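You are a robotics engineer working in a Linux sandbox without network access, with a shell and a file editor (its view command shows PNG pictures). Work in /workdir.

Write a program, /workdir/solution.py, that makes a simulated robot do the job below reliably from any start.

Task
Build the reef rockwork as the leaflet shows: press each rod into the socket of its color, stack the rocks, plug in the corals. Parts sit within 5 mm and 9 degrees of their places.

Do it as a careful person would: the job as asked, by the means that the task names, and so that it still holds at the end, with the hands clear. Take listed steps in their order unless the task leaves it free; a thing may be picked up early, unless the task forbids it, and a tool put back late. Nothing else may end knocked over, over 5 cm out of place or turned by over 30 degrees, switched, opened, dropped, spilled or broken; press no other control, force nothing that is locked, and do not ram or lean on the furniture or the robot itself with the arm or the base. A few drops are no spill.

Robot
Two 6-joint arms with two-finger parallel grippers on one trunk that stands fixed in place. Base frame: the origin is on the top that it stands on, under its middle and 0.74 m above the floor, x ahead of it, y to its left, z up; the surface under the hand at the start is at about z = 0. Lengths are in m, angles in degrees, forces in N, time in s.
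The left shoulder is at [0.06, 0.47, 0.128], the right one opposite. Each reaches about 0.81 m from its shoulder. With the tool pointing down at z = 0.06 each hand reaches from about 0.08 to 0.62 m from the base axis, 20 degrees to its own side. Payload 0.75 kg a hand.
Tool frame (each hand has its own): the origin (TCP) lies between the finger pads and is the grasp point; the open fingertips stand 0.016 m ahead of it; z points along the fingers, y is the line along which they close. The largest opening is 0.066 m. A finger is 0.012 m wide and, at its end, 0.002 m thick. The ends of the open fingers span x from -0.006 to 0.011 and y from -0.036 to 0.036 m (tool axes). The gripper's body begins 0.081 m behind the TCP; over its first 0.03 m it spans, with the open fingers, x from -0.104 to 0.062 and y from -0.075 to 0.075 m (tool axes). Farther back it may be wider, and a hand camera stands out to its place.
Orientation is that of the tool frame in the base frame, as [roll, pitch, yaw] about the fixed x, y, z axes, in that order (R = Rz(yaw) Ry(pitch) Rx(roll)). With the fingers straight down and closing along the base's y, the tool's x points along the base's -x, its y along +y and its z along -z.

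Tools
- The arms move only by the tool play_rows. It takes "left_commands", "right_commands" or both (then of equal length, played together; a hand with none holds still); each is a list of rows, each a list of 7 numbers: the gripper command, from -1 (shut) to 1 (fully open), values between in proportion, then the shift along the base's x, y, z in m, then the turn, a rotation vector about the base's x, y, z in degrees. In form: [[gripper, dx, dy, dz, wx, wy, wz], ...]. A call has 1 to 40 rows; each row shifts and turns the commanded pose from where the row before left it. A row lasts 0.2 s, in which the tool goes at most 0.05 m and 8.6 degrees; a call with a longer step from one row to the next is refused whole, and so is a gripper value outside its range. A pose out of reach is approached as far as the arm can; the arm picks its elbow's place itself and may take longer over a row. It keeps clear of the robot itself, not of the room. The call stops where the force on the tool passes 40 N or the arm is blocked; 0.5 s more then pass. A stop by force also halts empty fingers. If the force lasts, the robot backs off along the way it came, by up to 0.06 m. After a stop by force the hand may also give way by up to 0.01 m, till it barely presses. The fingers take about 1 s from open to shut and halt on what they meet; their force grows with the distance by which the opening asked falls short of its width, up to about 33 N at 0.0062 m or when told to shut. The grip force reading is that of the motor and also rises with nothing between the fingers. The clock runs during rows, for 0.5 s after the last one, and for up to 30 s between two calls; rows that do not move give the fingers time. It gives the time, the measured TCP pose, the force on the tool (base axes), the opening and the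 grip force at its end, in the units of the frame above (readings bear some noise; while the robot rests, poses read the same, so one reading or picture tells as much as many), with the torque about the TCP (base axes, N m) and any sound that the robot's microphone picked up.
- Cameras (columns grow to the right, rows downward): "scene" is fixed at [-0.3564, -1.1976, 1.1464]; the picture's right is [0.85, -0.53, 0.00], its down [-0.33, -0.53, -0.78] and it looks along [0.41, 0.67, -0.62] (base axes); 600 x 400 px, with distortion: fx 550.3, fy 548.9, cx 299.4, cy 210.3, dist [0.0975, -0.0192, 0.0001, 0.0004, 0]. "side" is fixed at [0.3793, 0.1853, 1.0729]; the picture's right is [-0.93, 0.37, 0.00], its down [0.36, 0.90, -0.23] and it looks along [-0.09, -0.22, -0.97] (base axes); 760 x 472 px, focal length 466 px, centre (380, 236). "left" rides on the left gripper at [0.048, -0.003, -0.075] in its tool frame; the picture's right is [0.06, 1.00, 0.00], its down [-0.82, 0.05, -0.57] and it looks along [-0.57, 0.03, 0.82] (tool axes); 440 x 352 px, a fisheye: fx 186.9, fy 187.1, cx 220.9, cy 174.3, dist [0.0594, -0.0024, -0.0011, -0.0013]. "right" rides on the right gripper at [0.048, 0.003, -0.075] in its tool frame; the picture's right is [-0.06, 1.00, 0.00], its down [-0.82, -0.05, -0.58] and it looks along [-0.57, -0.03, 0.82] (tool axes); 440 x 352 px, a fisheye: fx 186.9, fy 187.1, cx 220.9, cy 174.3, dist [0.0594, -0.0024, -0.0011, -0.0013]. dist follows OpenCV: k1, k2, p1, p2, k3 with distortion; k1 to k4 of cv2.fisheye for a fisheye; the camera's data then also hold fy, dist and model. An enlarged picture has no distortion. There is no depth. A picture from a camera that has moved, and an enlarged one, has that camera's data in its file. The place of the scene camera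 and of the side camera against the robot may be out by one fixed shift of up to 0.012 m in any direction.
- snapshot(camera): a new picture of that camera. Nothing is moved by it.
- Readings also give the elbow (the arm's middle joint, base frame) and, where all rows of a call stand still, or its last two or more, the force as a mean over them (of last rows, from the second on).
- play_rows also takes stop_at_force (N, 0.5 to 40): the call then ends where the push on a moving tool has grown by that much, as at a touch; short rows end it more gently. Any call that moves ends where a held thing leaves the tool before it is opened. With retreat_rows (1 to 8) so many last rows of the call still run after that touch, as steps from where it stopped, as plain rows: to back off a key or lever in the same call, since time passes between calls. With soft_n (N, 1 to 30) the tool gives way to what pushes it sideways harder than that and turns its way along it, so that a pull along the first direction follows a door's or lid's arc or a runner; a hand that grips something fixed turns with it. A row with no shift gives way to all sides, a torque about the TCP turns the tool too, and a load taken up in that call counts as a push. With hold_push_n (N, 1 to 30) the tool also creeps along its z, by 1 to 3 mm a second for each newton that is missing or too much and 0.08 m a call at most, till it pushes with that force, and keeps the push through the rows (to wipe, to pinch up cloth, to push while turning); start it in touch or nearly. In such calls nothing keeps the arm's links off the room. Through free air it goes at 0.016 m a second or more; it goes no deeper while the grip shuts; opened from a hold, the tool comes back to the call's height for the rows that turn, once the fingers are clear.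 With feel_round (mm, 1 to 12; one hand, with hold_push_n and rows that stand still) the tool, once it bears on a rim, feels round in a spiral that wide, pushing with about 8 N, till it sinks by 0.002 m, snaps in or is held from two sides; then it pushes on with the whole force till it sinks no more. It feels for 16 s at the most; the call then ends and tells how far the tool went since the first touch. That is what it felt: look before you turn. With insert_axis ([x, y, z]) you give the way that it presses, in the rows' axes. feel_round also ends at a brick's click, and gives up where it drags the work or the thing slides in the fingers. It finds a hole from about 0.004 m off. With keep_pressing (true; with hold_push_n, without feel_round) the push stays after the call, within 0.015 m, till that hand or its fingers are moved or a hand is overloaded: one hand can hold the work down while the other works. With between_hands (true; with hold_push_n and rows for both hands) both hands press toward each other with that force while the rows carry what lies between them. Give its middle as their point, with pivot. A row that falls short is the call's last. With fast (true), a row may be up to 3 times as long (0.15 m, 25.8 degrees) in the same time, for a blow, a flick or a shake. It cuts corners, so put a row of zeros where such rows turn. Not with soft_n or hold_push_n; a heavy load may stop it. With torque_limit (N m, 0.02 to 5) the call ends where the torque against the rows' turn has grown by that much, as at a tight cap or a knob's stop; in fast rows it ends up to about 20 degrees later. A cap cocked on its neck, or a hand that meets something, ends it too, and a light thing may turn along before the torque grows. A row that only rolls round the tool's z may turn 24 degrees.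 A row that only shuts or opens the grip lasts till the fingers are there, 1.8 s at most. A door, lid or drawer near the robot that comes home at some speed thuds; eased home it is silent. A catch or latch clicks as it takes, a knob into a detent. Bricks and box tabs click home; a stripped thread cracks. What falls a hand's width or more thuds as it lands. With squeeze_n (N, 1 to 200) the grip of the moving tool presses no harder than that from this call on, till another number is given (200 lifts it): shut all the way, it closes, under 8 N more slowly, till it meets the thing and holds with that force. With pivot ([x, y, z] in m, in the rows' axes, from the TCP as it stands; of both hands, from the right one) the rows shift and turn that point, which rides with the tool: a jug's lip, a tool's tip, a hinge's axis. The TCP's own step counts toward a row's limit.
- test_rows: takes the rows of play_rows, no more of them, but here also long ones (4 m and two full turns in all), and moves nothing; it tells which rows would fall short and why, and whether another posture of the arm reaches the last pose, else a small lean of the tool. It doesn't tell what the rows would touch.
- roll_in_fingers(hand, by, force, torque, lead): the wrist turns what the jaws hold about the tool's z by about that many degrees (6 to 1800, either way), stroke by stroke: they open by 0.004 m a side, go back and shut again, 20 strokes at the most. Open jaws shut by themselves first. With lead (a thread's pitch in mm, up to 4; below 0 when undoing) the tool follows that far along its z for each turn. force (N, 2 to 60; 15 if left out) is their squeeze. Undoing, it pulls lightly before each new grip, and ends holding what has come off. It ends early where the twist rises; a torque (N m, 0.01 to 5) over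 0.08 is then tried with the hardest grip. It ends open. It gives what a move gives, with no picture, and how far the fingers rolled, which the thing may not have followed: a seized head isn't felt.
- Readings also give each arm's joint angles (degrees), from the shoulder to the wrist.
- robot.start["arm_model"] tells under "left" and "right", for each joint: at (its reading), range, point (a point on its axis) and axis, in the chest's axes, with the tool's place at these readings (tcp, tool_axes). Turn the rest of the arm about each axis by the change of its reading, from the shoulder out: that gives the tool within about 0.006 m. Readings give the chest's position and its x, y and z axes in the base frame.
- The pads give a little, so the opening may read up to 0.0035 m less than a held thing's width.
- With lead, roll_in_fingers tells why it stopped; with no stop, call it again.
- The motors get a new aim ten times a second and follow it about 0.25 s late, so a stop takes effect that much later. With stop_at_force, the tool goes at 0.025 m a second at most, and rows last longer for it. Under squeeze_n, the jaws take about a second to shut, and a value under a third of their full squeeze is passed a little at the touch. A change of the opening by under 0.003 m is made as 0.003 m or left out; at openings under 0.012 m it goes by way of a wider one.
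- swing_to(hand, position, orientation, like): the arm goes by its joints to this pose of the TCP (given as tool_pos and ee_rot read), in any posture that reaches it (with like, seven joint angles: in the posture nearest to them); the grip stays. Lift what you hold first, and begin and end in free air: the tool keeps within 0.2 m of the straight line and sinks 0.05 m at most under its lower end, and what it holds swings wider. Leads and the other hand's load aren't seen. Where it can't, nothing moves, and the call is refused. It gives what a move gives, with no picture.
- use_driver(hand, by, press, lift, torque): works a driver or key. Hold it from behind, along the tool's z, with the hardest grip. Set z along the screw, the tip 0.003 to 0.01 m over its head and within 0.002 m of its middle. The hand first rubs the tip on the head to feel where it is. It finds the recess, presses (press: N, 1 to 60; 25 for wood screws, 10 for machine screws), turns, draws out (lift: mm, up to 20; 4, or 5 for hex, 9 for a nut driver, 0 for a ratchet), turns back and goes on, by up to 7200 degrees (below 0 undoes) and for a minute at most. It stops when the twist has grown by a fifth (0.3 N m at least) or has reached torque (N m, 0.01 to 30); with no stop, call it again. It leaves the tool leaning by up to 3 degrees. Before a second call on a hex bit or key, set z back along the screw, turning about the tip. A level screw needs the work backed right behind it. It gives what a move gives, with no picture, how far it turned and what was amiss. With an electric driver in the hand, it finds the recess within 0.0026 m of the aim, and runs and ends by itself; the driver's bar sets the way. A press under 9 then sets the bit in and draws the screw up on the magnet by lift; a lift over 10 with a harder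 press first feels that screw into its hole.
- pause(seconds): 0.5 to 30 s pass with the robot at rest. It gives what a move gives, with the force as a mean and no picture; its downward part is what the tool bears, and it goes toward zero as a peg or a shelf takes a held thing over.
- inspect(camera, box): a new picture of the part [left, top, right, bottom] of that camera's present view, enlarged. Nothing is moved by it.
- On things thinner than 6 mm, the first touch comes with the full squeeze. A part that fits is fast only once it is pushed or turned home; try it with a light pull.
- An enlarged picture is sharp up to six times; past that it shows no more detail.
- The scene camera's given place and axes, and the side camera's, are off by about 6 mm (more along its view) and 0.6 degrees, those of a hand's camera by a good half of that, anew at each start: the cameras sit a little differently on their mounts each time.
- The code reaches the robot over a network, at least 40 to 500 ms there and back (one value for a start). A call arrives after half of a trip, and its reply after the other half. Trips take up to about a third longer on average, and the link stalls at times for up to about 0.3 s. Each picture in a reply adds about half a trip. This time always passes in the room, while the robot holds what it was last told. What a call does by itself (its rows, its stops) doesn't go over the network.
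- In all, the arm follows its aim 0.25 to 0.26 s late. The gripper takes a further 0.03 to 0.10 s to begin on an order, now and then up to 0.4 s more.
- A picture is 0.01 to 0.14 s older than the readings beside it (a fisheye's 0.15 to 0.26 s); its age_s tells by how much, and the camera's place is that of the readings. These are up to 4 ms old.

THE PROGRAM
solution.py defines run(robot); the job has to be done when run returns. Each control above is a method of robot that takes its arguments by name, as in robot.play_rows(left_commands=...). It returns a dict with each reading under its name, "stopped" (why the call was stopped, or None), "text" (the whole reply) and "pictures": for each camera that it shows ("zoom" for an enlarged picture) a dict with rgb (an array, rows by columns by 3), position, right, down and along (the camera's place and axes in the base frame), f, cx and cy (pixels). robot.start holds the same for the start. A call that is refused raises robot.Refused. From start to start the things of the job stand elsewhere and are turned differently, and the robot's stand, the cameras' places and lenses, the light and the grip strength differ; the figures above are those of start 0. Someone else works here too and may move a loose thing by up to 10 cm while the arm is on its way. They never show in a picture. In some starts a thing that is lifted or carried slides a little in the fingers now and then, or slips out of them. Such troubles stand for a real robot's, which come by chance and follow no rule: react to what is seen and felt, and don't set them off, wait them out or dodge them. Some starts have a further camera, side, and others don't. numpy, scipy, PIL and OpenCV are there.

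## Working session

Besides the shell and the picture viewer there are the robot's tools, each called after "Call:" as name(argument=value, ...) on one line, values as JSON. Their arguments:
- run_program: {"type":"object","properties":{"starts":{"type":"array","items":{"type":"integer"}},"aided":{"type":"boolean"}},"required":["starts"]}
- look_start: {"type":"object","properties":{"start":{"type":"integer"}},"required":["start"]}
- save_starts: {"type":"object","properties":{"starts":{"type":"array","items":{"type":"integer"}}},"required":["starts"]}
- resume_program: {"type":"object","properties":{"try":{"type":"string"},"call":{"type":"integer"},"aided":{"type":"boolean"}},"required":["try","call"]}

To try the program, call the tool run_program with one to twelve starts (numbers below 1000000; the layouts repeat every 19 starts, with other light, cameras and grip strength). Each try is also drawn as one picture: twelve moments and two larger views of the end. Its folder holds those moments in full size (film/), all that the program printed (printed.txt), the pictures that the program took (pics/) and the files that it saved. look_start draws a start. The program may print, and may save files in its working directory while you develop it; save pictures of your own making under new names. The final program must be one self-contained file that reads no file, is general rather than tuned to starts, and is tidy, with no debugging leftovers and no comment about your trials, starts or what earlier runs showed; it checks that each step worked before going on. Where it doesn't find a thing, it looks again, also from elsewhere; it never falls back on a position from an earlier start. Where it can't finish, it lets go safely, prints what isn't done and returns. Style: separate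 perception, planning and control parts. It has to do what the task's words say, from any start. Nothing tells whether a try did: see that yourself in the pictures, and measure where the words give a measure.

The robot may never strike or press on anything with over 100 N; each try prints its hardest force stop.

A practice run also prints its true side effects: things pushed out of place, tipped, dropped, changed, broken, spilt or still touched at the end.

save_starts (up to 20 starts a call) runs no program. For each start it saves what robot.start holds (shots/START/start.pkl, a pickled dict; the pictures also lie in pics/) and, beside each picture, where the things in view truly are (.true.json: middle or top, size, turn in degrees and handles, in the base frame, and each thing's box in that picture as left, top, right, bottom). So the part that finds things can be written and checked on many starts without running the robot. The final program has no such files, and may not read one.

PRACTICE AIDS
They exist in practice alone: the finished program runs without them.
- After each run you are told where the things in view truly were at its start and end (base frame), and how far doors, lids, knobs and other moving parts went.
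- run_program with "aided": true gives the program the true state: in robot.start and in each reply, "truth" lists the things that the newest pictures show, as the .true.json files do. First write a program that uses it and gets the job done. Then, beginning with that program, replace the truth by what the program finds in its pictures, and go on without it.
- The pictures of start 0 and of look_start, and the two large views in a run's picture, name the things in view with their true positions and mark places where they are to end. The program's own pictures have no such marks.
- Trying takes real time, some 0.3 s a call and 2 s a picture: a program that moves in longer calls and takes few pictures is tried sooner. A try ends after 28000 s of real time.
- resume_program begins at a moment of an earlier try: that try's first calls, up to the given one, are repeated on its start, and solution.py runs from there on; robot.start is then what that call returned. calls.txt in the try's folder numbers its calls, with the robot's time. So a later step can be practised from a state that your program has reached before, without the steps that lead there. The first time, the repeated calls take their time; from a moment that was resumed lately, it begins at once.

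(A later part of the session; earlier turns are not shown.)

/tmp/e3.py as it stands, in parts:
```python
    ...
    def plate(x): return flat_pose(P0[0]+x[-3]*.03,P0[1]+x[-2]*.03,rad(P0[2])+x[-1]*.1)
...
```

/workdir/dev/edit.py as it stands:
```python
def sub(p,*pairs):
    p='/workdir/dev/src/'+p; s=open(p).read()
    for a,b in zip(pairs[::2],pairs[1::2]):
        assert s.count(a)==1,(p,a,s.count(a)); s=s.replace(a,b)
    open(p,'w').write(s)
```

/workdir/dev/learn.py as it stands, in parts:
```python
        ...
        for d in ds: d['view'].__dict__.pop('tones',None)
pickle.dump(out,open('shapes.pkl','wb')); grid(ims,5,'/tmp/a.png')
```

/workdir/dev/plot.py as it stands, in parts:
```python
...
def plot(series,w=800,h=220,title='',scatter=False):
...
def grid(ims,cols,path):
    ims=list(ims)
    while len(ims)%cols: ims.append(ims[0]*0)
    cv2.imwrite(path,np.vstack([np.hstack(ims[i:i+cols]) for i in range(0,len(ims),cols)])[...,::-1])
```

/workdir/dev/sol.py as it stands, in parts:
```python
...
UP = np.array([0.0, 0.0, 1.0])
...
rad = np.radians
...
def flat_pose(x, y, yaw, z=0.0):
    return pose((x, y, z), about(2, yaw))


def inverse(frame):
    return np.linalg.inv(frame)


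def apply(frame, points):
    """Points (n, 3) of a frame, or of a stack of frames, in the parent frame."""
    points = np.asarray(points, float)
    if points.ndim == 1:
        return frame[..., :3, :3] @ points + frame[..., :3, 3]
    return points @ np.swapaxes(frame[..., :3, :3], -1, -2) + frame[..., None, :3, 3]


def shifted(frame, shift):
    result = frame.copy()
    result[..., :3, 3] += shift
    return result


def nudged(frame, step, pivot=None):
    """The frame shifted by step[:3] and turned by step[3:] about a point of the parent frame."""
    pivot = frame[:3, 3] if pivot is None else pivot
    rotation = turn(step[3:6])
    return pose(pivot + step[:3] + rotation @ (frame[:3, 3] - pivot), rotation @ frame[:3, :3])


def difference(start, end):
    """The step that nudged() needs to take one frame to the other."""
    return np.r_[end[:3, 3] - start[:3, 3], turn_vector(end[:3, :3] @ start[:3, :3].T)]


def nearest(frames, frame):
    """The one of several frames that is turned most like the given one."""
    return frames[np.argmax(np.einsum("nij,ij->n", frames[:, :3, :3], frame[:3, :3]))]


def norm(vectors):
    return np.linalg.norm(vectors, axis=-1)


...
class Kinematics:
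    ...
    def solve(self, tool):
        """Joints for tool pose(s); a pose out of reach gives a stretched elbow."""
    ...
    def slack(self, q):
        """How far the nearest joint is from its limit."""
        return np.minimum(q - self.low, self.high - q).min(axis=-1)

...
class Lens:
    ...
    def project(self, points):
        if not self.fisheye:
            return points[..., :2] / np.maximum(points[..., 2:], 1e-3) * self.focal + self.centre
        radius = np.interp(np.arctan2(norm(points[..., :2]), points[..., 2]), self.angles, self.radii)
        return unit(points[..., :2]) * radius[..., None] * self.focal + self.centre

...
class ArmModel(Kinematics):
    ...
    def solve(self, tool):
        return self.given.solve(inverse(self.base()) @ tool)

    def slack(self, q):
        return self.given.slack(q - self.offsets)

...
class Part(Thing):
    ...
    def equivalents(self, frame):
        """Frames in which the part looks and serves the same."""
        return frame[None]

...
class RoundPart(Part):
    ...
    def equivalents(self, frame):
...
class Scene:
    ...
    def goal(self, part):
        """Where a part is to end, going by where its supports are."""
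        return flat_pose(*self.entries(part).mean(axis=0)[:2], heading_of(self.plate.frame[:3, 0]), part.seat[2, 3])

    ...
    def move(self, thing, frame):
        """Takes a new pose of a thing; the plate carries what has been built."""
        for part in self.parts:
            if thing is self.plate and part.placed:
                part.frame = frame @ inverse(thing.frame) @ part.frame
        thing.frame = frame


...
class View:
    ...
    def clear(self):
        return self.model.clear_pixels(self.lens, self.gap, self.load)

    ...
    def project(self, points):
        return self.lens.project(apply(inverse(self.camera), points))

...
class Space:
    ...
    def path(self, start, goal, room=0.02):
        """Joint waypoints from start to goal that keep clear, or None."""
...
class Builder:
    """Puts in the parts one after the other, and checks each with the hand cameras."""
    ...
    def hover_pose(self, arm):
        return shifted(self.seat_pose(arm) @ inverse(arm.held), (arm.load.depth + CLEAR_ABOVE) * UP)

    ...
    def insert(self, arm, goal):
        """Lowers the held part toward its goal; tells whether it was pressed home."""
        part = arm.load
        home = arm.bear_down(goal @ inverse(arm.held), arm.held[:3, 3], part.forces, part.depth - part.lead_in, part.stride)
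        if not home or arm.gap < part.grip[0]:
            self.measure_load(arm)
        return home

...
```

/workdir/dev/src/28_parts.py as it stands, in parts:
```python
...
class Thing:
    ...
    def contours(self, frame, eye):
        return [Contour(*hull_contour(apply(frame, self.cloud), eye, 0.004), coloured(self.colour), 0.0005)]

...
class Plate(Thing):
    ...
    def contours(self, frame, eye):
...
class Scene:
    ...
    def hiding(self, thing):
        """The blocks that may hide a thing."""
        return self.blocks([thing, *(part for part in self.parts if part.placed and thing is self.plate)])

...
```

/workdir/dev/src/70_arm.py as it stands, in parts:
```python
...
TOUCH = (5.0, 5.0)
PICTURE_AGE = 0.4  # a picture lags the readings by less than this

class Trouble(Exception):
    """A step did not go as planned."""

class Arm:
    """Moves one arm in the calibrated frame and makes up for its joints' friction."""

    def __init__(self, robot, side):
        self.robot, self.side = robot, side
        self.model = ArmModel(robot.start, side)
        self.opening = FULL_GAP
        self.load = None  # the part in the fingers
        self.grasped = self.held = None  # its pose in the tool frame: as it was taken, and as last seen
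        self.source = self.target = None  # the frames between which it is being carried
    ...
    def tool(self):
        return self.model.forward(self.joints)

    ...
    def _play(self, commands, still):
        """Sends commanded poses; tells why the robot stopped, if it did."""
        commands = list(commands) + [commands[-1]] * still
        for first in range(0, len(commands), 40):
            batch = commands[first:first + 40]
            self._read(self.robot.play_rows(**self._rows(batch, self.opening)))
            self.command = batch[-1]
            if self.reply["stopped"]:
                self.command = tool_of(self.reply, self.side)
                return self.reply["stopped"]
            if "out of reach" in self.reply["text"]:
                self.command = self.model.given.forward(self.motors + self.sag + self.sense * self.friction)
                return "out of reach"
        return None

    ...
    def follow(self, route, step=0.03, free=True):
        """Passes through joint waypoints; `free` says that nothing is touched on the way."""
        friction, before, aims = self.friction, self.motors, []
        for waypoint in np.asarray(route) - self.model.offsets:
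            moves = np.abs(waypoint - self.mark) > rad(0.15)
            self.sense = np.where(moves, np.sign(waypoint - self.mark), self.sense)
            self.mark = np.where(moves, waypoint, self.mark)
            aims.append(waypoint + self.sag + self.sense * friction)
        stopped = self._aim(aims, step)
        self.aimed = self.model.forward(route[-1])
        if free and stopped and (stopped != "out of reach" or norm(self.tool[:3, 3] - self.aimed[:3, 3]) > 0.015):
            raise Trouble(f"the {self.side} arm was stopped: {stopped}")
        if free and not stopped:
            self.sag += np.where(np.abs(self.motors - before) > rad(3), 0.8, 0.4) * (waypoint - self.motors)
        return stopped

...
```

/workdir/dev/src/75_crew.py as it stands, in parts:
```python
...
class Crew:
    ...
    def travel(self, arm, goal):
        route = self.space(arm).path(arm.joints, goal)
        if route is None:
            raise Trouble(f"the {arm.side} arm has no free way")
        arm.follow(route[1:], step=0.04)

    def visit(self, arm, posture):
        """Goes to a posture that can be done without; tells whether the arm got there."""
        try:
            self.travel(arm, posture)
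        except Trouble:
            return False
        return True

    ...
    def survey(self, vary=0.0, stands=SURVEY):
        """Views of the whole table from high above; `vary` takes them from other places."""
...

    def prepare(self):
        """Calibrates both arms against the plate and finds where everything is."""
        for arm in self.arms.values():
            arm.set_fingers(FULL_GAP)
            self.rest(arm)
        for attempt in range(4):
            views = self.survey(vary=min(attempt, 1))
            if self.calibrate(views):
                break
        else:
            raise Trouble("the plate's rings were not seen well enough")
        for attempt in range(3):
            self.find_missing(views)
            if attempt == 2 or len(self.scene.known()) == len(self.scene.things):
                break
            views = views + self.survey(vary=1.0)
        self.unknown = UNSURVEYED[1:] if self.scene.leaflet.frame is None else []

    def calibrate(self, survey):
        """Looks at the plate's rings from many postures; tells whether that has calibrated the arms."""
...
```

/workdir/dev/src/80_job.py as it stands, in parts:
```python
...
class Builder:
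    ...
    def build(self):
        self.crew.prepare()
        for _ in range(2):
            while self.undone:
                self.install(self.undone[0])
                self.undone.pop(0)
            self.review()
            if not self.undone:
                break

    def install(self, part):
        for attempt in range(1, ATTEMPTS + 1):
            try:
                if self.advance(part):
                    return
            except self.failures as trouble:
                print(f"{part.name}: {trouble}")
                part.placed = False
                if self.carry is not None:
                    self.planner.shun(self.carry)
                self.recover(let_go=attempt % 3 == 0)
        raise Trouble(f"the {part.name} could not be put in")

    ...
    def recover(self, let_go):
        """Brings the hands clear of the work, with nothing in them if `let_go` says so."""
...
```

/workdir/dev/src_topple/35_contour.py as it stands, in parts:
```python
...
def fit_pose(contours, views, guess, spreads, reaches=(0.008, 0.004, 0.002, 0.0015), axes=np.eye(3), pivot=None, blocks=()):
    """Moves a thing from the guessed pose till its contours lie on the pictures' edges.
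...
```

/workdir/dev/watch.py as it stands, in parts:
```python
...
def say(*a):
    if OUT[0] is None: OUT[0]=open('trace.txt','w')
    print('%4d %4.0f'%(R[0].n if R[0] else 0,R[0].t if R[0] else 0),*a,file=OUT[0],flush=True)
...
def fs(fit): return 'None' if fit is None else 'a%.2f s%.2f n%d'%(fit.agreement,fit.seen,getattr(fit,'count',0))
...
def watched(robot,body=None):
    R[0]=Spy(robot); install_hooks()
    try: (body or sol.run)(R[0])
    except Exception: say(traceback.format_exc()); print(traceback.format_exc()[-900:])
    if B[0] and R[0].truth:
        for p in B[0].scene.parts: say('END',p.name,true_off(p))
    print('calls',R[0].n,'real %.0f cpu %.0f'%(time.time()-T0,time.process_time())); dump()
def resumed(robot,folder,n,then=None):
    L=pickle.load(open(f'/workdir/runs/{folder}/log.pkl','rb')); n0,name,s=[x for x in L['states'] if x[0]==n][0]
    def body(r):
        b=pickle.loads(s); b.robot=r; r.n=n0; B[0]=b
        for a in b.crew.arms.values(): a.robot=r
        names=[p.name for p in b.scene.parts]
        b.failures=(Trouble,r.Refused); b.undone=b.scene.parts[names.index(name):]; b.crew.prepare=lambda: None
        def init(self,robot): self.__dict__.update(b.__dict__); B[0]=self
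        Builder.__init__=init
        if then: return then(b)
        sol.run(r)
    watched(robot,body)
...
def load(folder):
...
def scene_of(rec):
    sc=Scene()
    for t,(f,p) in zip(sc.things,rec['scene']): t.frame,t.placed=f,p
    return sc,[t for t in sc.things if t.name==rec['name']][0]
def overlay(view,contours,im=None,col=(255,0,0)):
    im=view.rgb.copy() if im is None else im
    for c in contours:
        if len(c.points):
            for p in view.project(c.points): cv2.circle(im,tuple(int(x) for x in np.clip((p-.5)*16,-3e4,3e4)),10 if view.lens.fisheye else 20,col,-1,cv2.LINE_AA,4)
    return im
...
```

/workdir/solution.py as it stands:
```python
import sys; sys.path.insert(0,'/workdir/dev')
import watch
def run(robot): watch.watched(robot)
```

```bash
cd /workdir/dev; python3 - <<'E'
from edit import sub
sub('70_arm.py','''class Arm:
''','''class NoWay(Trouble):
    """An arm cannot get to a posture."""


class Arm:
''','''        if free and stopped and (stopped != "out of reach" or norm(self.tool[:3, 3] - self.aimed[:3, 3]) > 0.015):
            raise Trouble(f"the {self.side} arm was stopped: {stopped}")
''','''        if free and stopped == OUT_OF_REACH and norm(self.tool[:3, 3] - self.aimed[:3, 3]) > 0.015:
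            raise NoWay(f"the {self.side} arm fell short")
        if free and stopped and stopped != OUT_OF_REACH:
            raise Trouble(stopped.split(";")[0])
''','''            if "out of reach" in self.reply["text"]:''','''            if OUT_OF_REACH in self.reply["text"]:''','''                return "out of reach"
''','''                return OUT_OF_REACH
''','''PICTURE_AGE = 0.4''','''OUT_OF_REACH = "out of reach"
PICTURE_AGE = 0.4''')
sub('75_crew.py','''raise Trouble(f"the {arm.side} arm has no free way")''','''raise NoWay(f"the {arm.side} arm has no free way")''','''        except Trouble:
            return False''','''        except NoWay:
            return False''',
'''        for attempt in range(4):
            views = self.survey(vary=min(attempt, 1))
            if self.calibrate(views):
                break
        else:
            raise Trouble("the plate's rings were not seen well enough")
''','''        views = self.survey(vary)
        if not self.calibrate(views):
            raise Trouble("the plate's rings were not seen well enough")
''','''    def prepare(self):''','''    def prepare(self, vary):''')
sub('80_job.py','''        self.crew.prepare()
''','''        self.prepare()
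''','''    def install(self, part):
''','''    def prepare(self):
        for attempt in range(5):
            try:
                return self.crew.prepare(vary=min(attempt, 1))
            except self.failures as trouble:
                print(f"Looking round: {trouble}")
                self.recover(let_go=False)
        raise Trouble("the arms could not be calibrated")

    def install(self, part):
''')
E
sed -i 's/b.crew.prepare=lambda: None/b.crew.prepare=lambda vary: None/' watch.py; python3 build.py
python3 - <<'E'
from watch import *
import glob,plot
ims=[]; done=set()
for f in sorted(glob.glob('/workdir/runs/03[2-8]*'))+sorted(glob.glob('/workdir/runs/028*')):
    k=int(f.split('start')[1])%19
    if k in done or not os.path.exists(f+'/log.pkl'): continue
    try: L=load(f.split('/')[-1])
    except Exception as e: continue
    best=None
    for i,v in enumerate(L['views'][:14]):
        t=getattr(v,'truth',{}).get('leaflet')
        if not t or not v.lens.fisheye: continue
        F=flat_pose(*t['centre'][:2],rad(t['yaw']))
        u,w=np.meshgrid(np.linspace(-.21,.21,280),np.linspace(1,0,180))
        P=apply(F,np.stack([u,(-0.0965+0.1*w),0.265*w],-1).reshape(-1,3))
        px=v.project(P); ok=((px>10)&(px<(430,300))).all(axis=1).mean()
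        sc=ok*np.ptp(px,axis=0).prod()**.25
        if best is None or sc>best[0]: best=(sc,i,px)
    if best is None: continue
    px=best[2].reshape(180,280,2).astype(np.float32)
    im=cv2.remap(L['V'][best[1]].rgb,px[...,0],px[...,1],cv2.INTER_CUBIC); cv2.putText(im,str(k),(3,15),0,.5,(255,0,0),2); ims.append(im); done.add(k)
print(sorted(done)); plot.grid(ims,5,'/tmp/a.png')
E
```

```text
[0, 1, 2, 3, 5, 6, 7, 8, 9, 10, 11, 12, 13, 14, 15, 16, 17, 18]
```

View /tmp/a.png

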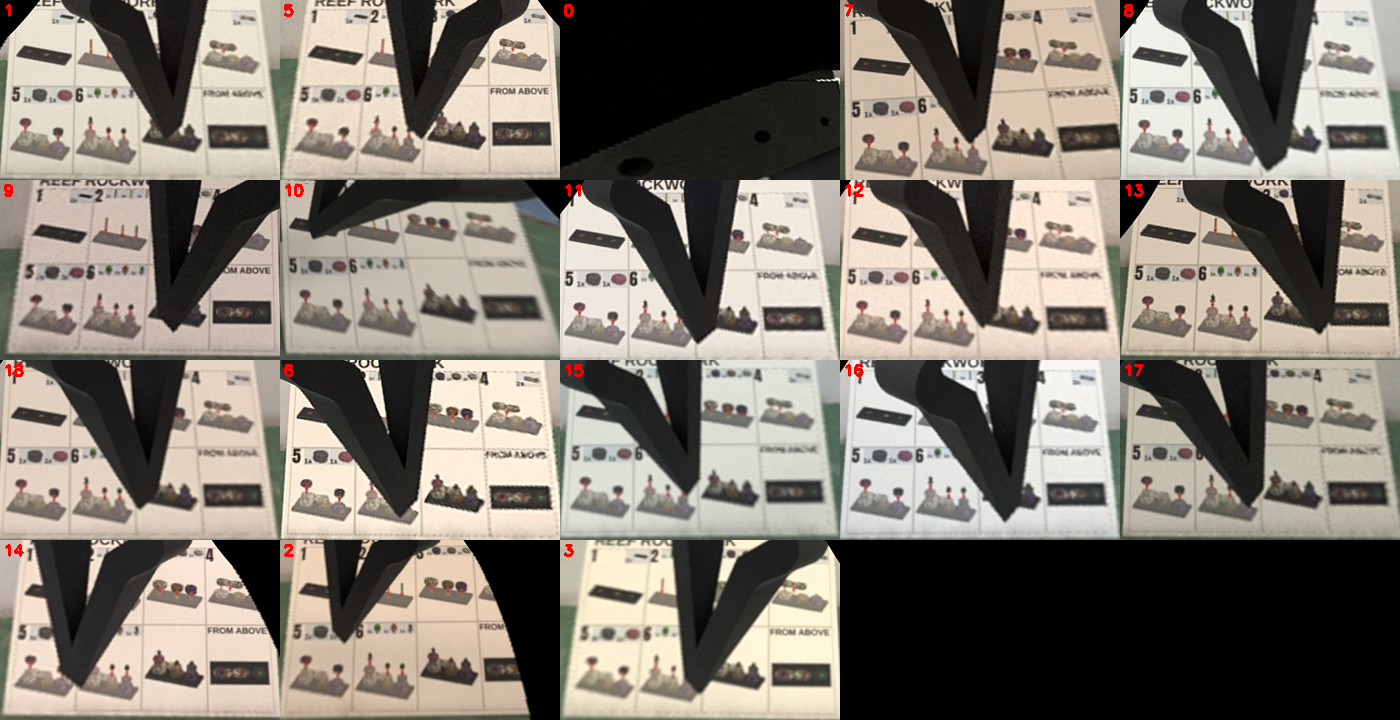

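```bash
cd /workdir/dev; cat >> watch.py <<'E'
def shove(seed):
    """Dev stress test: makes the believed place of the plate / rod holder wrong, as if it had been moved."""
    rng=np.random.default_rng(seed); todo={'orange rod':'hover','yellow rod':'sight','green rod':'holder','beige rock':rng.choice(['hover','sight'])}
    def wrong(frame):
        a=rng.uniform(0,2*np.pi); d=rng.uniform(.025,.085)
        return nudged(frame,np.r_[d*np.cos(a),d*np.sin(a),0,0,0,rng.normal(0,.04)])
    ss=Builder.sight_supports
    def sight(self,arm,hover):
        k=todo.get(arm.load.name); sc=self.scene
        def go():
            todo.pop(arm.load.name); old=sc.plate.frame
            for _ in range(30):
                sc.move(sc.plate,wrong(old))
                if arm.model.slack(arm.model.solve(shifted(nearest(arm.load.equivalents(sc.goal(arm.load)),arm.target)@inverse(arm.held),.04*UP)))>0: break
            say('SHOVE',k,difference(old,sc.plate.frame)[:2]*1e3)
        if k=='sight': go(); hover=self.hover_pose(arm)
        ss(self,arm,hover)
        if k=='hover': go()
    Builder.sight_supports=sight
    ins=Builder.inspect
    def inspect(self,part):
        if todo.get(part.name)=='holder':
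            todo.pop(part.name); h=min(self.scene.holders,key=lambda h:9 if h.frame is None else norm(h.middle-part.middle)); new=wrong(h.frame)
            part.frame=new@inverse(h.frame)@part.frame; say('SHOVE holder',difference(h.frame,new)[:2]*1e3); h.frame=new
        return ins(self,part)
    Builder.inspect=inspect
    inst=Builder.install
    def install(self,part):
        if part.name=='purple rock': raise Trouble('test ends here')
        return inst(self,part)
    Builder.install=install
E
cat > run_shove.py <<'E'
import sys; sys.path.insert(0,'/workdir/dev')
import watch
def run(robot):
    watch.shove(int(1e4*sum(abs(x) for x in robot.start['left_tool_pos']+robot.start['right_tool_pos'])))
    watch.watched(robot)
E
cp run_shove.py ../solution.py
```

```text
(no output)
```

Call:
run_program(starts=[1030,1031,1037,1038], aided=true)

```text
start 1030: the program ran to its end; ended at 1060 s after 604 calls; force stops 0; side effects: none; picture: runs/039_start1030/film.png
truly, at the start (base frame, m): rock base plate middle [0.248, -0.017, 0.009], turned -93.0 degrees; white rock middle [0.1, -0.294, 0.021], turned -3.0 degrees; beige rock middle [0.235, -0.346, 0.021], turned 14.0 degrees; purple rock middle [0.245, -0.462, 0.025], turned -95.0 degrees; pink rock middle [0.383, 0.012, 0.016], turned 136.0 degrees; grey rock middle [0.494, 0.24, 0.018], turned 8.0 degrees; long arch rock middle [0.298, 0.338, 0.015], turned 92.0 degrees; teal staghorn coral middle [0.336, -0.279, 0.028], turned 11.0 degrees; orange polyp coral middle [0.149, -0.17, 0.019], turned -2.0 degrees; green brain coral middle [0.452, -0.263, 0.022], turned -173.0 degrees; orange rod middle [0.074, 0.195, 0.06], turned -104.0 degrees; yellow rod middle [0.06, 0.142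, 0.044], turned -104.0 degrees; green rod middle [0.087, 0.248, 0.051], turned -104.0 degrees; frag holder middle [0.342, -0.376, 0.014], turned -97.0 degrees; rod holder middle [0.074, 0.195, 0.014], turned -104.0 degrees; leaflet middle [0.608, -0.16, 0.133], turned -85.0 degrees
truly, at the end (base frame, m): rock base plate middle [0.248, -0.018, 0.009], turned -93.0 degrees; white rock middle [0.252, 0.075, 0.039], turned -94.0 degrees; beige rock middle [0.246, -0.035, 0.039], turned -93.0 degrees; purple rock middle [0.245, -0.462, 0.025], turned -95.0 degrees; pink rock middle [0.383, 0.012, 0.016], turned 136.0 degrees; grey rock middle [0.494, 0.24, 0.018], turned 8.0 degrees; long arch rock middle [0.298, 0.338, 0.015], turned 92.0 degrees; teal staghorn coral middle [0.336, -0.279, 0.028], turned 11.0 degrees; orange polyp coral middle [0.149, -0.17, 0.019], turned -2.0 degrees; green brain coral middle [0.488, -0.269, 0.013], turned -84.0 degrees; orange rod middle [0.253, 0.077, 0.056], turned -79.0 degrees; yellow rod middle [0.247, -0.033, 0.04], turned 179.0 degrees; green rod middle [0.242, -0.123, 0.047], turned -93.0 degrees; frag holder middle [0.342, -0.376, 0.014], turned -97.0 degrees
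155 orange rod: it does not go in
231 yellow rod: stopped in row 10 (right hand): the held thing left the tool
276 yellow rod: it has moved
287 yellow rod: it has moved
298 yellow rod: it has moved
352 yellow rod: stopped in row 6 (right hand): the held thing left the tool
600 Stopped: test ends here
604 Not done: purple rock, long arch rock, pink rock, grey rock, teal staghorn coral, orange polyp coral, green brain coral.
calls 604 real 1401 cpu 161

start 1031: the program ran to its end; ended at 866 s after 465 calls; force stops 0; side effects: none; picture: runs/039_start1031/film.png
truly, at the start (base frame, m): rock base plate middle [0.213, -0.027, 0.009], turned -91.0 degrees; white rock middle [0.368, -0.082, 0.021], turned -93.0 degrees; beige rock middle [0.22, -0.381, 0.021], turned 165.0 degrees; purple rock middle [0.14, -0.268, 0.025], turned 147.0 degrees; pink rock middle [0.384, 0.028, 0.016], turned -118.0 degrees; grey rock middle [0.503, 0.323, 0.018], turned 112.0 degrees; long arch rock middle [0.295, 0.248, 0.015], turned -85.0 degrees; teal staghorn coral middle [0.197, -0.453, 0.028], turned -63.0 degrees; orange polyp coral middle [0.402, -0.206, 0.019], turned -136.0 degrees; green brain coral middle [0.116, -0.176, 0.022], turned -97.0 degrees; orange rod middle [0.097, 0.265, 0.06], turned -111.0 degrees; yellow rod middle [0.077, 0.213, 0.044], turned -111.0 degrees; green rod middle [0.117, 0.316, 0.051], turned -111.0 degrees; frag holder middle [0.339, -0.295, 0.014], turned -99.0 degrees; leaflet middle [0.57, -0.073, 0.133], turned -90.0 degrees; rod holder middle [0.097, 0.265, 0.014], turned -111.0 degrees
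truly, at the end (base frame, m): rock base plate middle [0.213, -0.026, 0.009], turned -91.0 degrees; white rock middle [0.213, 0.069, 0.039], turned -90.0 degrees; beige rock middle [0.211, -0.043, 0.039], turned -90.0 degrees; purple rock middle [0.14, -0.268, 0.025], turned 147.0 degrees; pink rock middle [0.384, 0.028, 0.016], turned -118.0 degrees; grey rock middle [0.503, 0.323, 0.018], turned 112.0 degrees; long arch rock middle [0.295, 0.248, 0.015], turned -85.0 degrees; teal staghorn coral middle [0.197, -0.453, 0.028], turned -63.0 degrees; orange polyp coral middle [0.402, -0.206, 0.019], turned -136.0 degrees; green brain coral middle [0.116, -0.176, 0.022], turned -97.0 degrees; orange rod middle [0.214, 0.069, 0.056], turned -121.0 degrees; yellow rod middle [0.213, -0.041, 0.04], turned -91.0 degrees; green rod middle [0.211, -0.131, 0.047], turned 0.0 degrees; frag holder middle [0.339, -0.295, 0.014], turned -99.0 degrees; rod holder middle [0.094, 0.267, 0.014], turned -112.0 degrees
149 orange rod: it does not go in
377 beige rock: it has moved
461 Stopped: test ends here
465 Not done: purple rock, long arch rock, pink rock, grey rock, teal staghorn coral, orange polyp coral, green brain coral.
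calls 465 real 1200 cpu 136

start 1037: the program ran to its end; ended at 592 s after 310 calls; force stops 0; side effects: none; picture: runs/039_start1037/film.png
truly, at the start (base frame, m): rock base plate middle [0.241, 0.089, 0.009], turned -82.0 degrees; white rock middle [0.407, -0.002, 0.021], turned 14.0 degrees; beige rock middle [0.067, -0.233, 0.021], turned 47.0 degrees; purple rock middle [0.109, -0.132, 0.025], turned 16.0 degrees; pink rock middle [0.378, 0.109, 0.016], turned -59.0 degrees; grey rock middle [0.465, 0.4, 0.018], turned -29.0 degrees; long arch rock middle [0.334, 0.354, 0.015], turned -92.0 degrees; teal staghorn coral middle [0.448, -0.135, 0.028], turned -1.0 degrees; orange polyp coral middle [0.392, -0.249, 0.019], turned -107.0 degrees; green brain coral middle [0.255, -0.418, 0.022], turned -1.0 degrees; orange rod middle [0.201, 0.364, 0.06], turned -104.0 degrees; yellow rod middle [0.188, 0.311, 0.044], turned -104.0 degrees; green rod middle [0.215, 0.418, 0.051], turned -104.0 degrees; frag holder middle [0.33, -0.24, 0.014], turned -90.0 degrees; leaflet middle [0.612, 0.093, 0.133], turned -84.0 degrees; rod holder middle [0.201, 0.364, 0.014], turned -104.0 degrees
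truly, at the end (base frame, m): rock base plate middle [0.241, 0.089, 0.009], turned -82.0 degrees; white rock middle [0.407, -0.002, 0.021], turned 14.0 degrees; beige rock middle [0.067, -0.233, 0.021], turned 47.0 degrees; purple rock middle [0.109, -0.132, 0.025], turned 16.0 degrees; pink rock middle [0.378, 0.109, 0.016], turned -59.0 degrees; grey rock middle [0.465, 0.4, 0.018], turned -29.0 degrees; long arch rock middle [0.334, 0.354, 0.015], turned -92.0 degrees; teal staghorn coral middle [0.448, -0.135, 0.028], turned -1.0 degrees; orange polyp coral middle [0.392, -0.249, 0.019], turned -107.0 degrees; green brain coral middle [0.255, -0.418, 0.022], turned -1.0 degrees; orange rod middle [0.189, 0.247, 0.05], turned -135.0 degrees; yellow rod middle [0.187, 0.311, 0.044], turned -104.0 degrees; green rod middle [0.214, 0.417, 0.051], turned -104.0 degrees; rod holder middle [0.201, 0.364, 0.014], turned -104.0 degrees; frag holder middle [0.33, -0.24, 0.014], turned -90.0 degrees
306 Stopped: the orange rod could not be put in
310 Not done: orange rod, yellow rod, green rod, white rock, beige rock, purple rock, long arch rock, pink rock, grey rock, teal staghorn coral, orange polyp coral, green brain coral.
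calls 310 real 730 cpu 102

start 1038: the program ran to its end; ended at 790 s after 441 calls; force stops 0; side effects: none; picture: runs/039_start1038/film.png
truly, at the start (base frame, m): rock base plate middle [0.245, 0.06, 0.009], turned -90.0 degrees; white rock middle [0.461, -0.216, 0.021], turned -77.0 degrees; beige rock middle [0.193, -0.303, 0.021], turned -1.0 degrees; purple rock middle [0.221, -0.174, 0.025], turned -164.0 degrees; pink rock middle [0.423, 0.517, 0.016], turned 103.0 degrees; grey rock middle [0.369, 0.39, 0.018], turned -84.0 degrees; long arch rock middle [0.393, 0.152, 0.015], turned -106.0 degrees; teal staghorn coral middle [0.404, -0.122, 0.028], turned 17.0 degrees; orange polyp coral middle [0.313, -0.353, 0.019], turned -45.0 degrees; green brain coral middle [0.144, -0.042, 0.022], turned -59.0 degrees; orange rod middle [0.234, 0.363, 0.06], turned -122.0 degrees; yellow rod middle [0.205, 0.317, 0.044], turned -122.0 degrees; green rod middle [0.263, 0.41, 0.051], turned -122.0 degrees; leaflet middle [0.579, 0.063, 0.133], turned -89.0 degrees; rod holder middle [0.234, 0.363, 0.014], turned -122.0 degrees; frag holder middle [0.33, -0.24, 0.014], turned -90.0 degrees
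truly, at the end (base frame, m): rock base plate middle [0.245, 0.06, 0.009], turned -90.0 degrees; white rock middle [0.243, 0.154, 0.039], turned -89.0 degrees; beige rock middle [0.243, 0.045, 0.039], turned -89.0 degrees; purple rock middle [0.221, -0.174, 0.025], turned -164.0 degrees; pink rock middle [0.423, 0.517, 0.016], turned 103.0 degrees; grey rock middle [0.369, 0.39, 0.018], turned -84.0 degrees; long arch rock middle [0.393, 0.152, 0.015], turned -106.0 degrees; teal staghorn coral middle [0.404, -0.122, 0.028], turned 17.0 degrees; orange polyp coral middle [0.313, -0.353, 0.019], turned -45.0 degrees; green brain coral middle [0.144, -0.042, 0.022], turned -59.0 degrees; orange rod middle [0.245, 0.155, 0.056], turned -136.0 degrees; yellow rod middle [0.245, 0.045, 0.04], turned -137.0 degrees; green rod middle [0.245, -0.045, 0.047], turned 178.0 degrees; rod holder middle [0.228, 0.358, 0.014], turned -122.0 degrees; frag holder middle [0.33, -0.24, 0.014], turned -90.0 degrees
146 orange rod: it does not go in
437 Stopped: test ends here
441 Not done: purple rock, long arch rock, pink rock, grey rock, teal staghorn coral, orange polyp coral, green brain coral.
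calls 441 real 1125 cpu 136
```

```bash
cd /workdir; awk '$1>=90 && $1<=175' runs/039_start1037/trace.txt | grep -v settle | cut -c1-200 | head -44; echo; grep -A8 "SHOVE hover" runs/039_start1038/trace.txt | cut -c1-200 | head -24
```

```text
  91  209  plate a1.00 s0.10 n62 err [-4.9  2.3 -0. ] tilt 0/0 yaw 0 [39, 40]
  91  209 SHOVE hover [-40.1  64.1]
  94  212  held a1.00 s0.49 n59 gap 8.5 d [ 1.2  0.2 -0.2] [-0.   0.3  0.1] err [-5.9  2.1  1.1] tilt 0/1 42
 102  223  down [-0.6  0.5 16. ] 0:2(-0.3 0.1 13.0) 0:1(-1.0 0.2 10.3) 0:1(-0.2 -0.4 6.7) 0:3(-0.6 0.1 2.7) 0:1(-0.2 0.2 -0.9) 0:1(-1.5 0.2 -4.6) 0:-0(-3.5 -0.5 -4.4)
 103  223  held a1.00 s0.48 n58 gap 8.5 d [ 1.1  0.2 -0.5] [-0.   0.4  0. ] err [-6.6  2.2  1. ] tilt 1/1 43
 109  236  built orange rod a1.00 s0.82 n199 d [-2.9 -1.4 -5.4] err [-6.5  1.7  0.6] tilt 1/0 [44, 45]
 109  236  plate a0.04 s0.36 n213 err [-38.9  67.8   0. ] tilt 0/0 yaw -1 [44, 45]
 109  236  check False 3.2 -5.4 0.7 TRUE [-68.7 -29.5  -6. ] t0
 109  236 == orange rod real 396
 117  249  down [ 0.6 -0.4 -0.3] 0:1(-0.2 -0.2 -3.0) 0:2(-0.9 0.0 -5.6) 0:-0(-1.1 0.6 -5.9)
 123  260  built orange rod a1.00 s0.82 n179 d [-2.5 -0.9 -5.5] err [-6.3  2.   0.5] tilt 0/0 [46, 47]
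 123  260  plate a0.05 s0.36 n220 err [-41.7  60.4  -0. ] tilt 0/0 yaw -1 [46, 47]
 123  260  check False 2.6 -5.5 0.3 TRUE [-68.7 -29.5  -6. ] t0
 123  260 == orange rod real 419
 131  274  down [-0.3  0.1 -0.5] 0:0(-0.3 0.7 -3.7) 0:2(-0.3 1.0 -5.7) 0:-0(-0.3 1.1 -5.8)
 137  285  built orange rod a0.99 s0.73 n177 d [-3.2 -1.5 -6. ] err [-6.7  1.7  0. ] tilt 1/0 [48, 49]
 137  285  plate a0.03 s0.24 n149 err [-46.   73.8  -0. ] tilt 0/0 yaw -1 [48, 49]
 137  285  check False 3.5 -6.0 0.8 TRUE [-68.7 -29.5  -6. ] t0
 137  285 == orange rod real 442
 145  299  down [ 0.5  0.4 -1.1] 0:1(0.2 0.7 -4.6) 0:-0(0.4 1.2 -5.0)
 151  311  built orange rod a0.99 s0.81 n184 d [-2.7 -1.4 -5.6] err [-6.3  1.7  0.4] tilt 1/0 [50, 51]
 151  311  plate a0.05 s0.38 n228 err [-43.9  58.6   0. ] tilt 0/0 yaw -1 [50, 51]
 151  311  check False 3.0 -5.6 0.6 TRUE [-68.7 -29.5  -6. ] t0
 151  311 == orange rod real 466
 160  326  down [-0.   0.2 -0.2] 0:1(-0.3 0.2 -3.9) 0:2(-0.4 0.4 -4.3) 0:0(0.1 0.2 -4.4)
 166  337  built orange rod a0.99 s0.82 n195 d [-3.2 -1.  -5.6] err [-6.6  2.   0.4] tilt 1/0 [52, 53]
 166  337  plate a0.05 s0.30 n184 err [-40.1  66.4   0. ] tilt 0/0 yaw -1 [52, 53]
 166  337  check False 3.3 -5.6 0.7 TRUE [-68.7 -29.5  -6. ] t0
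 166  337 == orange rod real 492
 175  352  down [-0.1 -0.4 -0.1] 0:1(0.3 -0.7 -2.7) 0:2(-0.6 -0.6 -4.0) 0:0(0.5 0.5 -5.4) 0:-0(0.6 0.4 -5.4)

  90  206 SHOVE hover [45.3 46.5]
  93  208  held a1.00 s0.58 n73 gap 8.6 d [ 2.4 -0.3 -0.5] [ 0.2  0.9 -0.1] err [-4.7  1.8 -0.2] tilt 0/0 41
  95  213  settle [ 0.2 -0.8  0.9]
 101  219  down [ 0.2 -0.8 16.9] 0:2(-0.3 -0.0 13.8) 0:4(-0.4 0.4 11.5) 0:6(0.8 -1.2 11.5) 5:12(1.2 -2.6 11.4) 7:15(1.1 -2.5 11.3) 0:0(1.4 -2.4 11.4)
 102  219  held a1.00 s0.57 n74 gap 8.6 d [ 5.3 -0.5 -2.1] [ 0.3  3.  -0.1] err [-5.7  2.9  0.4] tilt 1/1 42
 104  221  held a1.00 s0.57 n74 gap 8.6 d [ 5.2 -0.4 -2. ] [ 0.2  2.9 -0.1] err [-5.4  2.4 -0.2] tilt 2/2 43
 106  225  settle [-0.3  0.5  1.2]
 111  230  down [-0.3  0.5 17.2] 0:2(-1.4 0.4 14.2) 0:4(-0.2 -1.0 11.8) 0:8(1.4 -1.9 11.7) 5:14(1.4 -3.2 11.6) 0:1(1.3 -3.2 11.7)
 112  230  held a1.00 s0.58 n76 gap 8.6 d [ 7.2 -0.6 -3.3] [ 0.4  4.1 -0.1] err [-5.3  2.8  0.6] tilt 1/1 44
```

```bash
cd /workdir/dev; sed -n '/^class Plate/,/^class Holder/p' src/28_parts.py; sed -n '/^class Fit/,$p' src/35_contour.py; python3 - <<'E'
from watch import *
import plot
ims=[]
for f in ('039_start1037','039_start1038','039_start1030','038_start1035'):
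    L=load(f)
    r=[r for r in L['fits'] if r['kind']=='held' and r['name']=='orange rod' and r['views'][0]-1 not in sum([x['views'] for x in L['fits']],[])]
    r=[x for x in r if L['views'][x['views'][0]-1].lens.fisheye][0]
    v=L['V'][r['views'][0]-1]; sc,t=scene_of(r)
    fit=fit_pose(lambda frame, eye: sc.plate.contours(frame, eye)[1:], [v], sc.plate.frame,np.full(6, 0.0005), (0.0015,), blocks=sc.hiding(sc.plate))
    f2=fit_pose(sc.plate.contours, [v], sc.plate.frame,np.full(6, 0.0005), (0.0015,), blocks=sc.hiding(sc.plate))
    print(f,fs(fit),fs(f2))
    im=overlay(v,sc.plate.contours(sc.plate.frame,v.eye)); cs,_=cv2.findContours(v.clear.astype(np.uint8),cv2.RETR_LIST,cv2.CHAIN_APPROX_NONE); cv2.drawContours(im,cs,-1,(0,255,255),1); ims.append(im)
plot.grid(ims,2,'/tmp/a.png')
E
```

```text
class Plate(Thing):
    """The base plate; it is recognised together with the parts that have been put on it."""

    def __init__(self, parts):
        super().__init__("plate", "plate", PLATE_SIZE)
        self.parts = parts

    def built(self, frame):
        return [(part, frame @ inverse(self.frame) @ part.frame) for part in self.parts if part.placed]

    def patches(self):
        rings = [(socket + lathe((RING_RADIUS, -0.001), (RING_RADIUS, 0.001)), colour) for socket, colour in zip(SOCKETS, SOCKET_X)]
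        rocks = [(apply(frame, part.cloud), part.colour) for part, frame in self.built(pose()) if isinstance(part, Rock)]
        return super().patches() + rings + rocks

    def contours(self, frame, eye):
        built = self.built(frame)
        own = super().contours(frame, eye) + [ring_contour(frame, socket, colour, eye) for socket, colour in zip(SOCKETS, SOCKET_X)]
        contours = []
        for thing, found in [(self, own)] + [(part, part.contours(place, eye)) for part, place in built]:
            hiding = [block for part, place in built if part is not thing for block in part.blocks(place)]
            hiding += self.blocks(shifted(frame, -0.001 * UP)) if thing is not self else []
            contours += [contour.past(hiding, eye) for contour in found]
        return contours

    def postures(self):
        if self.frame is None:
            return self.turned(np.eye(3))
        return [flat_pose(0.0, 0.0, heading_of(self.frame[:3, 0]) + rad(turned)) for turned in range(-40, 41, 4)]


class Holder(Thing):
class Fit:
    frame: np.ndarray
    agreement: float  # share of the visible contour that lies on an edge
    seen: float       # share of the contour that is in view
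    count: int        # of its points in view
    misfit: float     # mean distance of the contour from the edges


def fit_pose(contours, views, guess, spreads, reaches=(0.008, 0.004, 0.002, 0.0015), axes=np.eye(3), pivot=None, blocks=()):
    """Moves a thing from the guessed pose till its contours lie on the pictures' edges.

    contours(frame, eye) lists them. The spreads say how far the pose may differ from the guess,
    along and about the axes through the pivot. The blocks may hide some of the thing.
    """
    pivot = guess[:3, 3] if pivot is None else pivot
    basis = np.kron(np.eye(2), axes) * spreads
    state = np.zeros(6)
    for reach in np.repeat(reaches, 2):
        step = basis @ state
        frame, rows = nudged(guess, step, pivot), []
        for view in views:
            sought = max(reach, 2.2 * view.grain(frame[:3, 3]))
            for contour in contours(frame, view.eye):
                if len(contour.points) == 0:
                    continue
                offsets, clarity, shown = find_edges(view, contour, min(sought, contour.reach))
                for block in (*blocks, *view.screens):
                    shown &= ~block.hides(contour.points + 0.001 * contour.normals, view.eye)
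                slopes = np.c_[contour.normals, np.cross(contour.points - pivot - step[:3], contour.normals)]
                spread = np.full(len(offsets), max(contour.spread, sought / 5))
                rows.append(np.c_[slopes @ basis, offsets, spread, clarity * shown, shown])
        rows = np.vstack(rows)
        slopes, (offsets, spread, clarity, shown) = rows[:, :6], rows[:, 6:].T
        trust, change = np.clip(2.5 * clarity - 0.3, 0.0, 1.0), np.zeros(6)
        for width in (6.0, 3.0, 2.0, 2.0):
            # Neighbouring points err alike, so each counts for less than a measurement of its own.
            weights = 0.3 * trust / spread ** 2 / (1 + ((offsets - slopes @ change) / (width * spread)) ** 2) ** 2
            change = np.linalg.solve(np.eye(6) + slopes.T * weights @ slopes, slopes.T * weights @ offsets - state)
        state = state + change
    misses = np.where(trust > 0.3, np.abs(offsets - slopes @ change), np.inf)
    count = max(shown.sum(), 1.0)
    return Fit(nudged(guess, basis @ state, pivot), (shown * (misses < 2.5 * spread)).sum() / count,
               shown.mean(), int(shown.sum()), (shown * np.minimum(misses, 0.0015)).sum() / count)
039_start1037 a0.00 s0.27 n23 a0.01 s0.32 n95
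039_start1038 a0.00 s0.35 n29 a0.00 s0.46 n139
039_start1030 a0.00 s0.26 n22 a0.01 s0.40 n119
038_start1035 a1.00 s0.61 n51 a0.99 s0.51 n160
```

View /tmp/a.png

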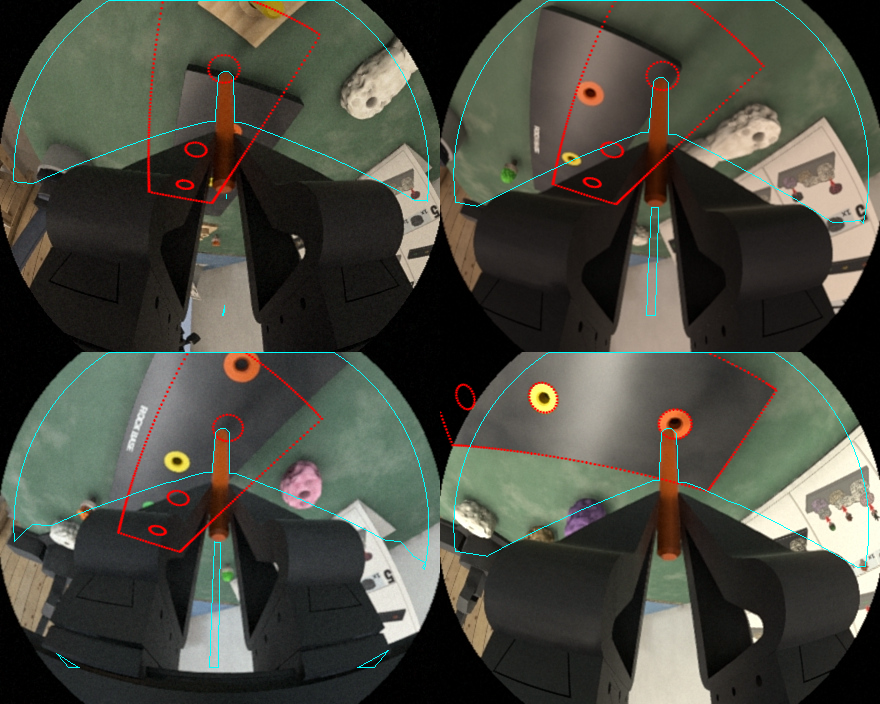

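```bash
cd /workdir/dev; cat > /tmp/hv.py <<'E'
import sys; sys.path.insert(0,'/workdir/dev')
from watch import *
import glob
rng=np.random.default_rng(0); rows=[]
for f in sorted(glob.glob('/workdir/runs/03[78]*'))[:10]:
    L=load(f.split('/')[-1]); used=set(sum([x['views'] for x in L['fits']],[]))
    for r in L['fits']:
        i=r['views'][0]-1
        if r['kind']=='held' and i not in used and L['views'][i].lens.fisheye and i>30:
            v=L['V'][i]; o=[]
            for k in range(3):
                sc,t=scene_of(r)
                if k:
                    a=rng.uniform(0,6.3); d=rng.uniform(.012,.09); sc.move(sc.plate,shifted(sc.plate.frame,(d*np.cos(a),d*np.sin(a),0)))
                fit=fit_pose(lambda frame, eye: sc.plate.contours(frame, eye)[1:], [v], sc.plate.frame,np.full(6, 0.0005), (0.0015,), blocks=sc.hiding(sc.plate))
                f2=fit_pose(sc.plate.contours, [v], sc.plate.frame,np.full(6, 0.0005), (0.0015,), blocks=sc.hiding(sc.plate))
                o+=[fit.agreement,fit.count,f2.agreement,f2.count]
            rows.append((r['name'],o))
A=np.array([o for n,o in rows]); N=[n for n,o in rows]
np.set_printoptions(precision=2)
print(len(A)); print('true: rings a',np.percentile(A[:,0],[0,3,10,50]),'n',np.percentile(A[:,1],[0,3,10,50]),'all a',np.percentile(A[:,2],[0,3,10,50]),'n',np.percentile(A[:,3],[0,3,10,50]))
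for i in np.argsort(np.minimum(A[:,0],A[:,2]))[:8]: print(N[i],A[i,:4])
B=np.vstack([A[:,4:8],A[:,8:]]); print('moved: rings a',np.percentile(B[:,0],[50,90,97,100]),'n',np.percentile(B[:,1],[0,3,10,50]),'all a',np.percentile(B[:,2],[50,90,97,100]))
for t in (.25,.3,.35):
    d=lambda X:((X[:,1]>12)&(X[:,0]<t))|((X[:,3]>40)&(X[:,2]<t-.05))
    print(t,d(A[:,:4]).mean(),d(B).mean())
E
python3 /tmp/hv.py; awk '$1>=146 && $1<=420' ../runs/039_start1030/trace.txt | grep "PRINT\|SHOVE\|moved\|MOVED\|close\|carry\|held\|supports" | cut -c1-150 | uniq -f2 | sed -n 1,60p
```

```text
121
true: rings a [0.   0.   0.61 0.9 ] n [ 0.  0. 22. 64.] all a [0.   0.71 0.8  0.92] n [  0.  19.  83. 140.]
long arch rock [0. 0. 0. 0.]
long arch rock [ 0.  0.  1. 36.]
long arch rock [ 0.    0.    0.85 13.  ]
long arch rock [ 0.    0.    0.68 31.  ]
long arch rock [0.  0.  0.8 5. ]
white rock [ 0.    0.    0.96 47.  ]
long arch rock [ 0.  0.  1. 34.]
long arch rock [0.  0.  0.5 4. ]
moved: rings a [0.01 0.1  0.19 0.3 ] n [ 0.   0.  21.3 99. ] all a [0.02 0.11 0.23 0.65]
0.25 0.0 0.9545454545454546
0.3 0.0 0.9628099173553719
0.35 0.0 0.9628099173553719
 154  282  held a1.00 s0.55 n68 gap 8.6 d [ 4.6 -0.3 -3.6] [ 0.5  3.2 -0.2] err [3.  1.8 0.3] tilt 0/0 50
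 155  284 PRINT orange rod: it does not go in
 162  296  supports FAIL
 195  357  held a0.99 s0.54 n67 gap 8.6 d [ 4.5  0.1 -3.5] [ 0.2  3.1 -0.1] err [3.  1.1 0.9] tilt 0/0 68
 210  380  carry right pitch 20 roll 0  2s
 218  402  close a0.98 s0.75 n62 d [ 0.   0.7 -0.2] err [ 4.   1.7 -1.4] tilt 0/0 73
 226  414  held a1.00 s0.40 n39 gap 8.6 d [ 0.1 -0.7 -0.5] [ 0.4  0.4 -0.1] err [ 3.4  1.5 -1.3] tilt 1/1 74
 226  414 SHOVE sight [-53.8   0.7]
 230  420  supports FAIL
 231  424 !! stopped in row 10 (right hand): the held thing left the tool; the commanded pose is now the measured one ['heard: thud', 'stopped in row 
 231  424 ** moved green brain coral [0.452, -0.263, 0.022] -173.0 0 -> [0.489, -0.258, 0.014] -56.0 107
 231  424 PRINT yellow rod: stopped in row 10 (right hand): the held thing left the tool
 268  476  carry right pitch -55 roll 0 STOP [ 406. -401.] 2s
 273  492  carry right pitch -47 roll 0  1s
 276  498  close a1.00 s0.19 n16 d [ 0.1  0.2 -0. ] err [2.2 0.9 1.8] tilt 90/90 95
 276  498 PRINT yellow rod: it has moved
 279  504  carry right pitch -47 roll 0  1s
 287  520  close a1.00 s0.08 n7 d [-0.5  0.1  0.3] err [1.5 1.2 1.6] tilt 90/90 98
 287  520 PRINT yellow rod: it has moved
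 290  526  carry right pitch -47 roll 0  1s
 298  540  close a1.00 s0.07 n6 d [-0.  -0.2  0. ] err [1.9 0.9 1.6] tilt 90/90 101
 298  540 PRINT yellow rod: it has moved
 301  546  carry right pitch -47 roll 0  1s
 309  562  close a1.00 s1.00 n84 d [ 0.3 -0.   0.3] err [2.7 0.9 2. ] tilt 90/90 104
 317  575  held a1.00 s0.50 n32 gap 8.6 d [-0.3 -0.5 -0.2] [ 0.  -0.1 -0. ] err [3.5 1.2 1.6] tilt 90/90 105
 321  583  supports FAIL
 352  638 !! stopped in row 6 (right hand): the held thing left the tool; the commanded pose is now the measured one ['stopped in row 6 (right hand): 
 352  638 PRINT yellow rod: stopped in row 6 (right hand): the held thing left the tool
 390  695  carry right pitch 52 roll 0  1s
 398  716  close a1.00 s1.00 n112 d [-0.3  0.5  0.1] err [3.  1.9 0.7] tilt 90/90 140
 405  727  held a1.00 s0.49 n55 gap 8.6 d [ 0.  -0.1 -0.2] [-0.3  0.1  0.4] err [2.2 1.1 0.3] tilt 90/90 141
 412  741  held a0.98 s0.49 n55 gap 8.6 d [-0.4 -0.2  2.6] [-0.2 -0.8  0.2] err [ 1.7  2.2 -1.9] tilt 1/1 145
```

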